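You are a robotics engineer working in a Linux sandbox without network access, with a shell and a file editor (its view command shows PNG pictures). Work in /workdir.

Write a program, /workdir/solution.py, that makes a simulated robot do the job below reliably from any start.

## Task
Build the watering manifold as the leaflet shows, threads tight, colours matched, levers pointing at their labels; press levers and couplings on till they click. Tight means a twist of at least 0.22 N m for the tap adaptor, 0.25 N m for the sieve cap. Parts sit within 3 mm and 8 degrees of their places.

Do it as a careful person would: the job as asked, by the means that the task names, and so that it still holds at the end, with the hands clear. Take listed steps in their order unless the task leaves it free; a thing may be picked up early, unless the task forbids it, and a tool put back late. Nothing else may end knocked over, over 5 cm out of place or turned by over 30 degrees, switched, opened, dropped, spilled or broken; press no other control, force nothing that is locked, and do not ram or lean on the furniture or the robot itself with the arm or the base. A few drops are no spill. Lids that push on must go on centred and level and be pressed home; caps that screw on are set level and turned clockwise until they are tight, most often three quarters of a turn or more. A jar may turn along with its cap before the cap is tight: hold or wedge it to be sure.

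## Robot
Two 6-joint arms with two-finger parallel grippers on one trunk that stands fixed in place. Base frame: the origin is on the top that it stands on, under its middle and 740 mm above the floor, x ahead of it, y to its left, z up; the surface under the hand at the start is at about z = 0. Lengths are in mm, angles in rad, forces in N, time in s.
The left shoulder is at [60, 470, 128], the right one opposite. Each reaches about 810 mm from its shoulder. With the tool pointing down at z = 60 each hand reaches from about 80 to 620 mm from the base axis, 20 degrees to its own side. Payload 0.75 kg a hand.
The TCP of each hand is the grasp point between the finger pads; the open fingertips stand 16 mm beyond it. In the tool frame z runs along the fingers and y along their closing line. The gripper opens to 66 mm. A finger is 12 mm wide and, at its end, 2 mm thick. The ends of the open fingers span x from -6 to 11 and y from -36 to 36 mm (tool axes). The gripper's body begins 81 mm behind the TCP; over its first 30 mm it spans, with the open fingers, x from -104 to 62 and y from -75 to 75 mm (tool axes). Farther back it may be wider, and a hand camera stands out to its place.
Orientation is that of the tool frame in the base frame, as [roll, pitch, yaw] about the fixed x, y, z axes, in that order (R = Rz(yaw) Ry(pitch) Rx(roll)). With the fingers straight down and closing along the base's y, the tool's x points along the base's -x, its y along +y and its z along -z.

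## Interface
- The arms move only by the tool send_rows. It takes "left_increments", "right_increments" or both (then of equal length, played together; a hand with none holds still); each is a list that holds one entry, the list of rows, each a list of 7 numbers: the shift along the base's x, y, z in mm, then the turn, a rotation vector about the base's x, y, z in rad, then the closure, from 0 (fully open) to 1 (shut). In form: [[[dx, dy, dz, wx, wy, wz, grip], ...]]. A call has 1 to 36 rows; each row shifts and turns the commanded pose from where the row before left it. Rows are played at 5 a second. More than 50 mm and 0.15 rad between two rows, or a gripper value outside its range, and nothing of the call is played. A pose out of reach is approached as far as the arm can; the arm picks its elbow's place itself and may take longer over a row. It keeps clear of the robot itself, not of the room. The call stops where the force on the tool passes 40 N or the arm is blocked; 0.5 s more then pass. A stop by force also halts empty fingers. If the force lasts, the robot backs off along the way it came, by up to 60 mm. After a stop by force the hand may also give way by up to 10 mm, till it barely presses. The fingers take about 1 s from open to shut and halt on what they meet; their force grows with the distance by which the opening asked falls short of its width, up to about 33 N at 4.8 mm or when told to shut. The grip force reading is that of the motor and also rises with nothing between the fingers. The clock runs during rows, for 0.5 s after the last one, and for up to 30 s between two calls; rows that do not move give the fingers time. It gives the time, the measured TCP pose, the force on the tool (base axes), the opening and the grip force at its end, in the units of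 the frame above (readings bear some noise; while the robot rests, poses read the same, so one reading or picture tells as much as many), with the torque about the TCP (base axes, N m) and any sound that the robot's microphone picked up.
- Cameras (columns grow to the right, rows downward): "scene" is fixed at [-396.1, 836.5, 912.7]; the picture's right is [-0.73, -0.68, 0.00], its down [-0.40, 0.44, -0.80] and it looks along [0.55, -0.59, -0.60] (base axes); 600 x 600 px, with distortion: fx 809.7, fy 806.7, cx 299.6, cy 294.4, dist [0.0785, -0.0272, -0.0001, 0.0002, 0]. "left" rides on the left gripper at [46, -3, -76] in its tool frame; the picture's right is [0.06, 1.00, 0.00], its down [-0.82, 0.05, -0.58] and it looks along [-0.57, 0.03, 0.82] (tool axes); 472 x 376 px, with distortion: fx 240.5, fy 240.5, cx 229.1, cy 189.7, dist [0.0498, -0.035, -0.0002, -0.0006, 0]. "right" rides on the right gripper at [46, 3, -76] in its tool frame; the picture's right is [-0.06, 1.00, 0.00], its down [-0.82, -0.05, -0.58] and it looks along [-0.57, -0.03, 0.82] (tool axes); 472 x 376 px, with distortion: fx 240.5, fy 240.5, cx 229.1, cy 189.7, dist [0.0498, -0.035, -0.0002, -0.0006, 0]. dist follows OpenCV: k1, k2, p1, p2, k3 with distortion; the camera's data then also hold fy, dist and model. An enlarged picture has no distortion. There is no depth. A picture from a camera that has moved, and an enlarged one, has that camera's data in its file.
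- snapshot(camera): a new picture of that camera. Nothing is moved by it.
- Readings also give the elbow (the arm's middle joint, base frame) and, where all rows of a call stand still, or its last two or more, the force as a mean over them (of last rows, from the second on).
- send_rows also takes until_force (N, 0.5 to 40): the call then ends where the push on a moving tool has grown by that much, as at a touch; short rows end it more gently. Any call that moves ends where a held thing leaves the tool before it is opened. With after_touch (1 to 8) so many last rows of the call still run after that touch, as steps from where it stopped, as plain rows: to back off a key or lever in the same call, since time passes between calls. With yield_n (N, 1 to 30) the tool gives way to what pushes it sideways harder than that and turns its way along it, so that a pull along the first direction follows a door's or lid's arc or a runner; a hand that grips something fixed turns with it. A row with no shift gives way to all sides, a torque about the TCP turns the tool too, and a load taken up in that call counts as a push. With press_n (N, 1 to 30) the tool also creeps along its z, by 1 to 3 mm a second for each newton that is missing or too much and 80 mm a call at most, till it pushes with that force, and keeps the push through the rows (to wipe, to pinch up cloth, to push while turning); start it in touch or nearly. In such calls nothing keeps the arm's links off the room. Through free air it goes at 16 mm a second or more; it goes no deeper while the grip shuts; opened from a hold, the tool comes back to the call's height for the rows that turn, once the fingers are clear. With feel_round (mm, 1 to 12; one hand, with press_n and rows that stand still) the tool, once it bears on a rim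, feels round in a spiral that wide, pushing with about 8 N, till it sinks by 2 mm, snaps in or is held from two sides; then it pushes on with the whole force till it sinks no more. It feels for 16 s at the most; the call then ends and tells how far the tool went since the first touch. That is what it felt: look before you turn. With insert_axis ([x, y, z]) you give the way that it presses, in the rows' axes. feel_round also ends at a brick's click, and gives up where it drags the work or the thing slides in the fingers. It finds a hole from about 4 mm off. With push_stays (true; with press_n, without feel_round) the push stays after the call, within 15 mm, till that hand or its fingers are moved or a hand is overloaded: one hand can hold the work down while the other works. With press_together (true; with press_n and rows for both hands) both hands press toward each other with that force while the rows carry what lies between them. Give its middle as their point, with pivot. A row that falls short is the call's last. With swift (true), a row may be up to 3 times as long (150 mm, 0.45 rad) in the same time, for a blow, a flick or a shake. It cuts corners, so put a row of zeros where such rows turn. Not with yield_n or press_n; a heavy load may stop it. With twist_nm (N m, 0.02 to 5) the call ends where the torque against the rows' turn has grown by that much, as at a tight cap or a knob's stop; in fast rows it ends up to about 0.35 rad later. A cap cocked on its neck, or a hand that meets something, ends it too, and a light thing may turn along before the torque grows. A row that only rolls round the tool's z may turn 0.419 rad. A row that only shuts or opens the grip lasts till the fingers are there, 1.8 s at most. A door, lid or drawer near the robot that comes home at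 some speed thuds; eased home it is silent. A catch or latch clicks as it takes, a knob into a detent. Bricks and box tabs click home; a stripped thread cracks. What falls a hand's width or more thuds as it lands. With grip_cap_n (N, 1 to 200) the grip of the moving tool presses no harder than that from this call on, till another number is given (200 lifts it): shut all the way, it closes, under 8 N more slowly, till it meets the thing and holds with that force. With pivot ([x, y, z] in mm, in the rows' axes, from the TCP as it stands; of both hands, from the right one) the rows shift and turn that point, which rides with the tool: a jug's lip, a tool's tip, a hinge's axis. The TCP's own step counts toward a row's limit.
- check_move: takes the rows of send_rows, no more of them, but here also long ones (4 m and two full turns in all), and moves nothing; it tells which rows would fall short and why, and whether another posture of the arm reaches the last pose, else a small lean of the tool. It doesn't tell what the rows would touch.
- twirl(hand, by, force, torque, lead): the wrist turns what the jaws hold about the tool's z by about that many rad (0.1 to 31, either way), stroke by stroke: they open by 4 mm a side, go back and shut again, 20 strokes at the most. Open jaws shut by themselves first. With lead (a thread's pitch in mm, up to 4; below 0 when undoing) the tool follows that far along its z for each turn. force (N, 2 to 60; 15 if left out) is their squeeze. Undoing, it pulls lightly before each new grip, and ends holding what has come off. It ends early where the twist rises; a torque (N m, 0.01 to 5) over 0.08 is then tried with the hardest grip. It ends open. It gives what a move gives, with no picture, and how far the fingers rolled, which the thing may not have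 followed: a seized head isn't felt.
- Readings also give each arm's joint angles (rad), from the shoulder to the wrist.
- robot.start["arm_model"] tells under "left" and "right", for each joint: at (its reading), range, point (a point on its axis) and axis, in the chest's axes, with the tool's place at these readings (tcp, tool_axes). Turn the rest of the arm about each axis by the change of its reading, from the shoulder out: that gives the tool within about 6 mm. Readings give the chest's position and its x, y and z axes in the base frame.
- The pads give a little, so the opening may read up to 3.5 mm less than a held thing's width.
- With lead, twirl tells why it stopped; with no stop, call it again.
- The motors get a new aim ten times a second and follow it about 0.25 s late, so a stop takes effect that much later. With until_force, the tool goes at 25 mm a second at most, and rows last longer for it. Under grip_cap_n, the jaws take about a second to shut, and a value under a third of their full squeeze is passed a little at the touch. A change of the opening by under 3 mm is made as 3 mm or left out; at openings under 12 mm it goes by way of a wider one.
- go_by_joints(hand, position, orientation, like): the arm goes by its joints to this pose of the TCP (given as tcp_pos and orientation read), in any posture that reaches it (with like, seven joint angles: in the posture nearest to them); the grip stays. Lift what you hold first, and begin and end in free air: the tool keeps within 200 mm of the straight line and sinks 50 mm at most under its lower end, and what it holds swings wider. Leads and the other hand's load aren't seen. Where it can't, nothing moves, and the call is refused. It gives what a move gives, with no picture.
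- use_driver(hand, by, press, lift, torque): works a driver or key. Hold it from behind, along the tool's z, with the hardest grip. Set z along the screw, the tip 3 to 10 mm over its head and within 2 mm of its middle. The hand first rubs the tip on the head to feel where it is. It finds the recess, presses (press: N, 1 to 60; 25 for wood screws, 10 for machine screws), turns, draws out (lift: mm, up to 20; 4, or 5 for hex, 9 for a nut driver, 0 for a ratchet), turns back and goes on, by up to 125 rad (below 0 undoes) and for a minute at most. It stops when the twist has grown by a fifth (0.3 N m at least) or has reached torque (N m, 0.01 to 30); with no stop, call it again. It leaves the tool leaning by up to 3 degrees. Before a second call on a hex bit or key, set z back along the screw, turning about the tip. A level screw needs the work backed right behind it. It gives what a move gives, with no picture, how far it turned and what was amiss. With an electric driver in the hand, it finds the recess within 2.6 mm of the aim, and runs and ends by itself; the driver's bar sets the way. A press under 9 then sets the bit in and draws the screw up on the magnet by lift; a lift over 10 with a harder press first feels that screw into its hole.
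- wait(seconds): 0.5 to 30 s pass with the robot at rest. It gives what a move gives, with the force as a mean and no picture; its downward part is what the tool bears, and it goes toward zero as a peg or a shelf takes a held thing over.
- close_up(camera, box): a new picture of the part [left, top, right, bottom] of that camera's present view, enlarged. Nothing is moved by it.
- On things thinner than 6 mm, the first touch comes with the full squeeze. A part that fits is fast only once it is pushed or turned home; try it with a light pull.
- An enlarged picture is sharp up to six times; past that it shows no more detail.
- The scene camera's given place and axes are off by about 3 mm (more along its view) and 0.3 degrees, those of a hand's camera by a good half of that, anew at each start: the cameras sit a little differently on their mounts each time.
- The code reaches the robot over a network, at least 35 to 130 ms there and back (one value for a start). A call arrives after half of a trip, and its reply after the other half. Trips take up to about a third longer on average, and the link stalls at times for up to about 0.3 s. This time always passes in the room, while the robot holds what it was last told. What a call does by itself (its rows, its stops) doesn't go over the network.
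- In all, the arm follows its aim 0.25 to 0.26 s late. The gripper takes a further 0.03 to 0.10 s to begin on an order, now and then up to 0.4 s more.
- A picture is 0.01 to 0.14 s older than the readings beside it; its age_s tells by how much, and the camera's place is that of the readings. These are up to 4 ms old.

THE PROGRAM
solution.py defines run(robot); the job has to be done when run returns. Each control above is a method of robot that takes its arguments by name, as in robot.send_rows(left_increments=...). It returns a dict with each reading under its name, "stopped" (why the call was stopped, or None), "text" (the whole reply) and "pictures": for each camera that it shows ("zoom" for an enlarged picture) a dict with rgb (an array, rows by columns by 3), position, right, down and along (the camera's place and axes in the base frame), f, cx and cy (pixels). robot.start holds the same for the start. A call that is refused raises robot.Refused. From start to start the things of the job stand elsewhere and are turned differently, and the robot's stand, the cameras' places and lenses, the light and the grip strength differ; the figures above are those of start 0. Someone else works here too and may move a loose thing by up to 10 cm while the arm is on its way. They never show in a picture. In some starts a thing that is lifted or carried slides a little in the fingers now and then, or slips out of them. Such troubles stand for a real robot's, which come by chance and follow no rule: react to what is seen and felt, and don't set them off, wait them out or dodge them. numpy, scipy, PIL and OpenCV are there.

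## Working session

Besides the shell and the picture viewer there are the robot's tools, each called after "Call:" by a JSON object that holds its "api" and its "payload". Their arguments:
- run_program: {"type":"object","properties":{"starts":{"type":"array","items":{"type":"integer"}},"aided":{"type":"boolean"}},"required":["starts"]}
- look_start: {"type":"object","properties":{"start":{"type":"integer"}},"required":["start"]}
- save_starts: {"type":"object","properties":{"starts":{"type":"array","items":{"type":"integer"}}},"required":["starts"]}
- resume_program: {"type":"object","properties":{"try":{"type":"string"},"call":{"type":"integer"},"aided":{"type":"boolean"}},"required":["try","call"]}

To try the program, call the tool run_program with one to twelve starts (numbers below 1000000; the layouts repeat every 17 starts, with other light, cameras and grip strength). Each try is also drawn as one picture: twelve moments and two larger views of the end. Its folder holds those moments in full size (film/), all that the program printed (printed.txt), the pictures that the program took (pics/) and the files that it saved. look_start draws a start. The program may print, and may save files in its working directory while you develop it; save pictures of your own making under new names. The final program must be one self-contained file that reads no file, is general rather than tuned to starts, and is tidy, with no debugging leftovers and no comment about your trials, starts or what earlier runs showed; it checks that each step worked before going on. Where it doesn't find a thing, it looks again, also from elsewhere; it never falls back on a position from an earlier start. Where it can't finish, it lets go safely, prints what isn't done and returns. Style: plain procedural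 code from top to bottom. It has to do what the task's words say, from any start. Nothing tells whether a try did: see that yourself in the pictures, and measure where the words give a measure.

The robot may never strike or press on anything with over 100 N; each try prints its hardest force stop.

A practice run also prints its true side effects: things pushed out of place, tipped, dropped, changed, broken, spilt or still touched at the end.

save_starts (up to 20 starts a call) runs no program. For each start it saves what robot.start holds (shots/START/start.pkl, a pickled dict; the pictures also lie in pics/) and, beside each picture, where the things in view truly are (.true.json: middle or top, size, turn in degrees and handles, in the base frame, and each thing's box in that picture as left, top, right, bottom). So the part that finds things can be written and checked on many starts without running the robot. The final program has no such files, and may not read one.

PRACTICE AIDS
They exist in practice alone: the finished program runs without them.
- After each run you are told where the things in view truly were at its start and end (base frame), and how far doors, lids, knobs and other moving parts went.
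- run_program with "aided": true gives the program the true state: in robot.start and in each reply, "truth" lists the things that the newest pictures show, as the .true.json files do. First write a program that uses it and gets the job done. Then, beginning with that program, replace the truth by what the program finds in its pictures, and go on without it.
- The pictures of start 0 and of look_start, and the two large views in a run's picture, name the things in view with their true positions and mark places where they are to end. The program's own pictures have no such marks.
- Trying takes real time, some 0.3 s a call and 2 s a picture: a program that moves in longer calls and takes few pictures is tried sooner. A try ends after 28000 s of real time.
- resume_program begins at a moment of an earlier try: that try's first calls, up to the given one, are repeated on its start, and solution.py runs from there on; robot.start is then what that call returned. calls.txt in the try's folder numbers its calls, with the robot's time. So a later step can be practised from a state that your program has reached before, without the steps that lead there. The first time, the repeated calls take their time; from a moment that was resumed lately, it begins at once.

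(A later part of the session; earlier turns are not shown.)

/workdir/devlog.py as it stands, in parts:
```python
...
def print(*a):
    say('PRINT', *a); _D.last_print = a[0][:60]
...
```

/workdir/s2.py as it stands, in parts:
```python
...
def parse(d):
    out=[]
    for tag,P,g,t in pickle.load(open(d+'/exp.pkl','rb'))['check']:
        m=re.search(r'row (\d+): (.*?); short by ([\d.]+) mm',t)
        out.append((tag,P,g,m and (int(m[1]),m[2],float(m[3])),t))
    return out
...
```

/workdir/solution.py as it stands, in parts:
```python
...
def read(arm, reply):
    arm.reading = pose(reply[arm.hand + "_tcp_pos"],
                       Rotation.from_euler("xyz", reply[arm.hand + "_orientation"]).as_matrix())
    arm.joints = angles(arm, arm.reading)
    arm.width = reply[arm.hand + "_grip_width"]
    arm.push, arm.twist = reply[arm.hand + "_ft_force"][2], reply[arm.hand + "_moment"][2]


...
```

View /workdir/v/m2.png

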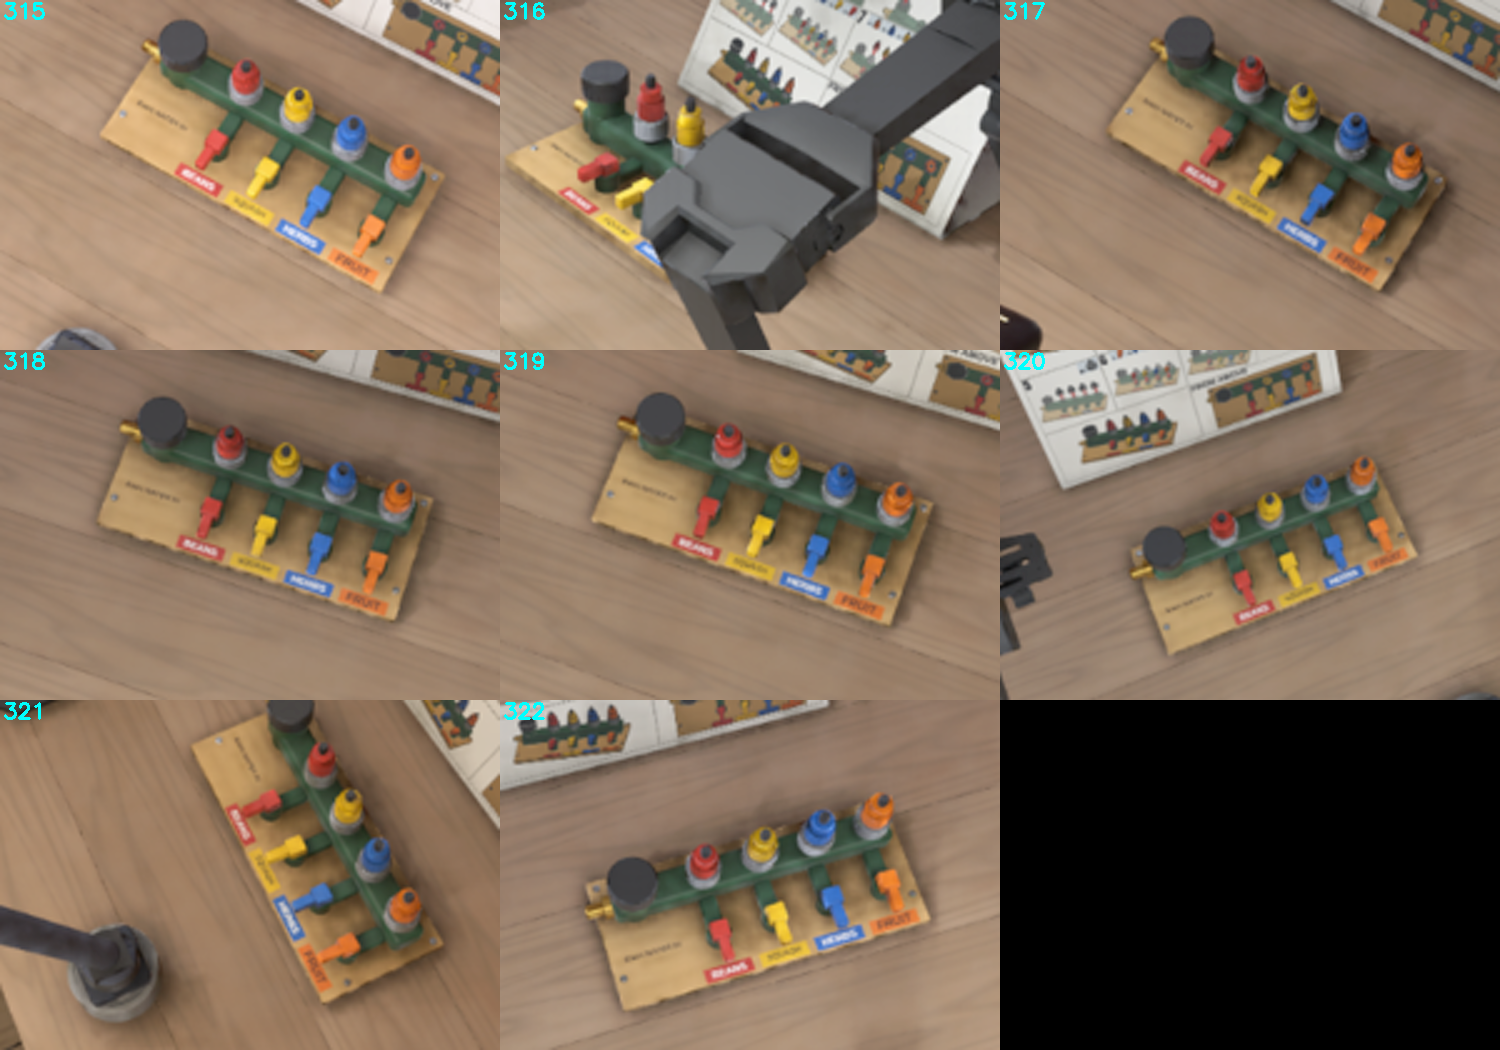

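View /workdir/v/m1.png

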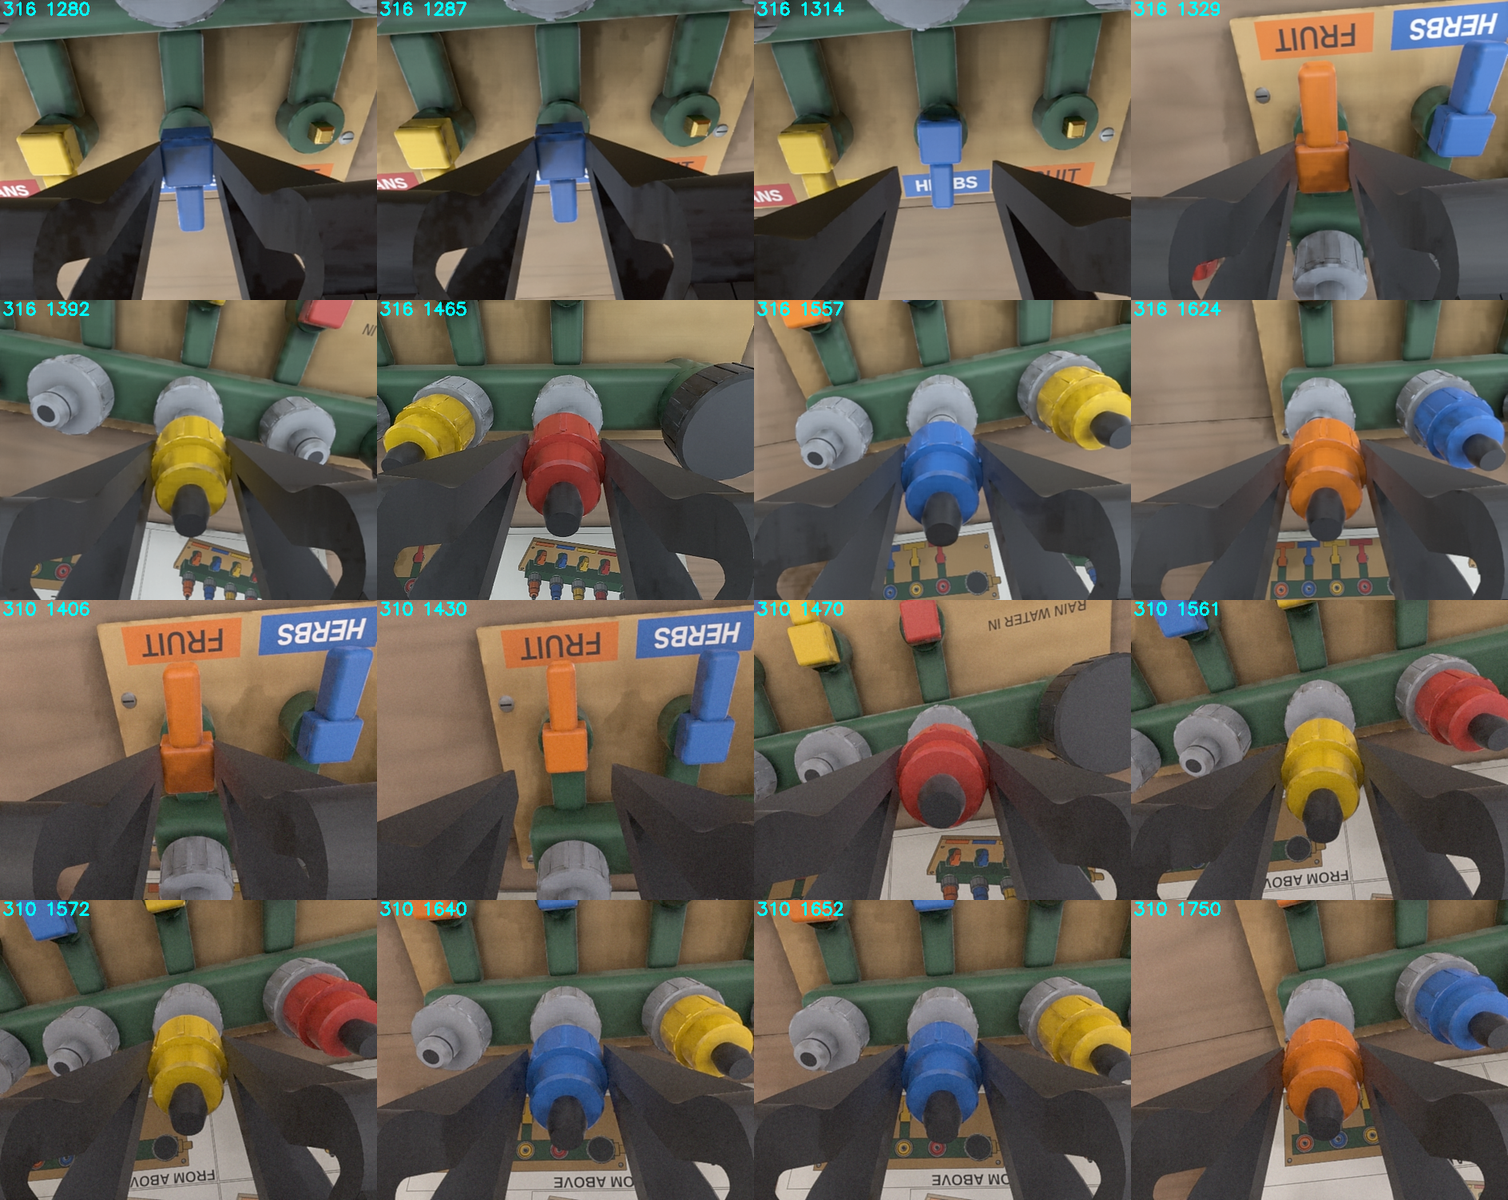

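```bash
cd /workdir && cmp solution.py final_027.py && echo identical && python3 -c "import ast;ast.parse(open('solution.py').read());print('parses')" && wc -l solution.py && grep -nE "open\(|pickle|imwrite|truth|np\.load|\.save\(" solution.py | head
```

```text
identical
parses
1759 solution.py
```

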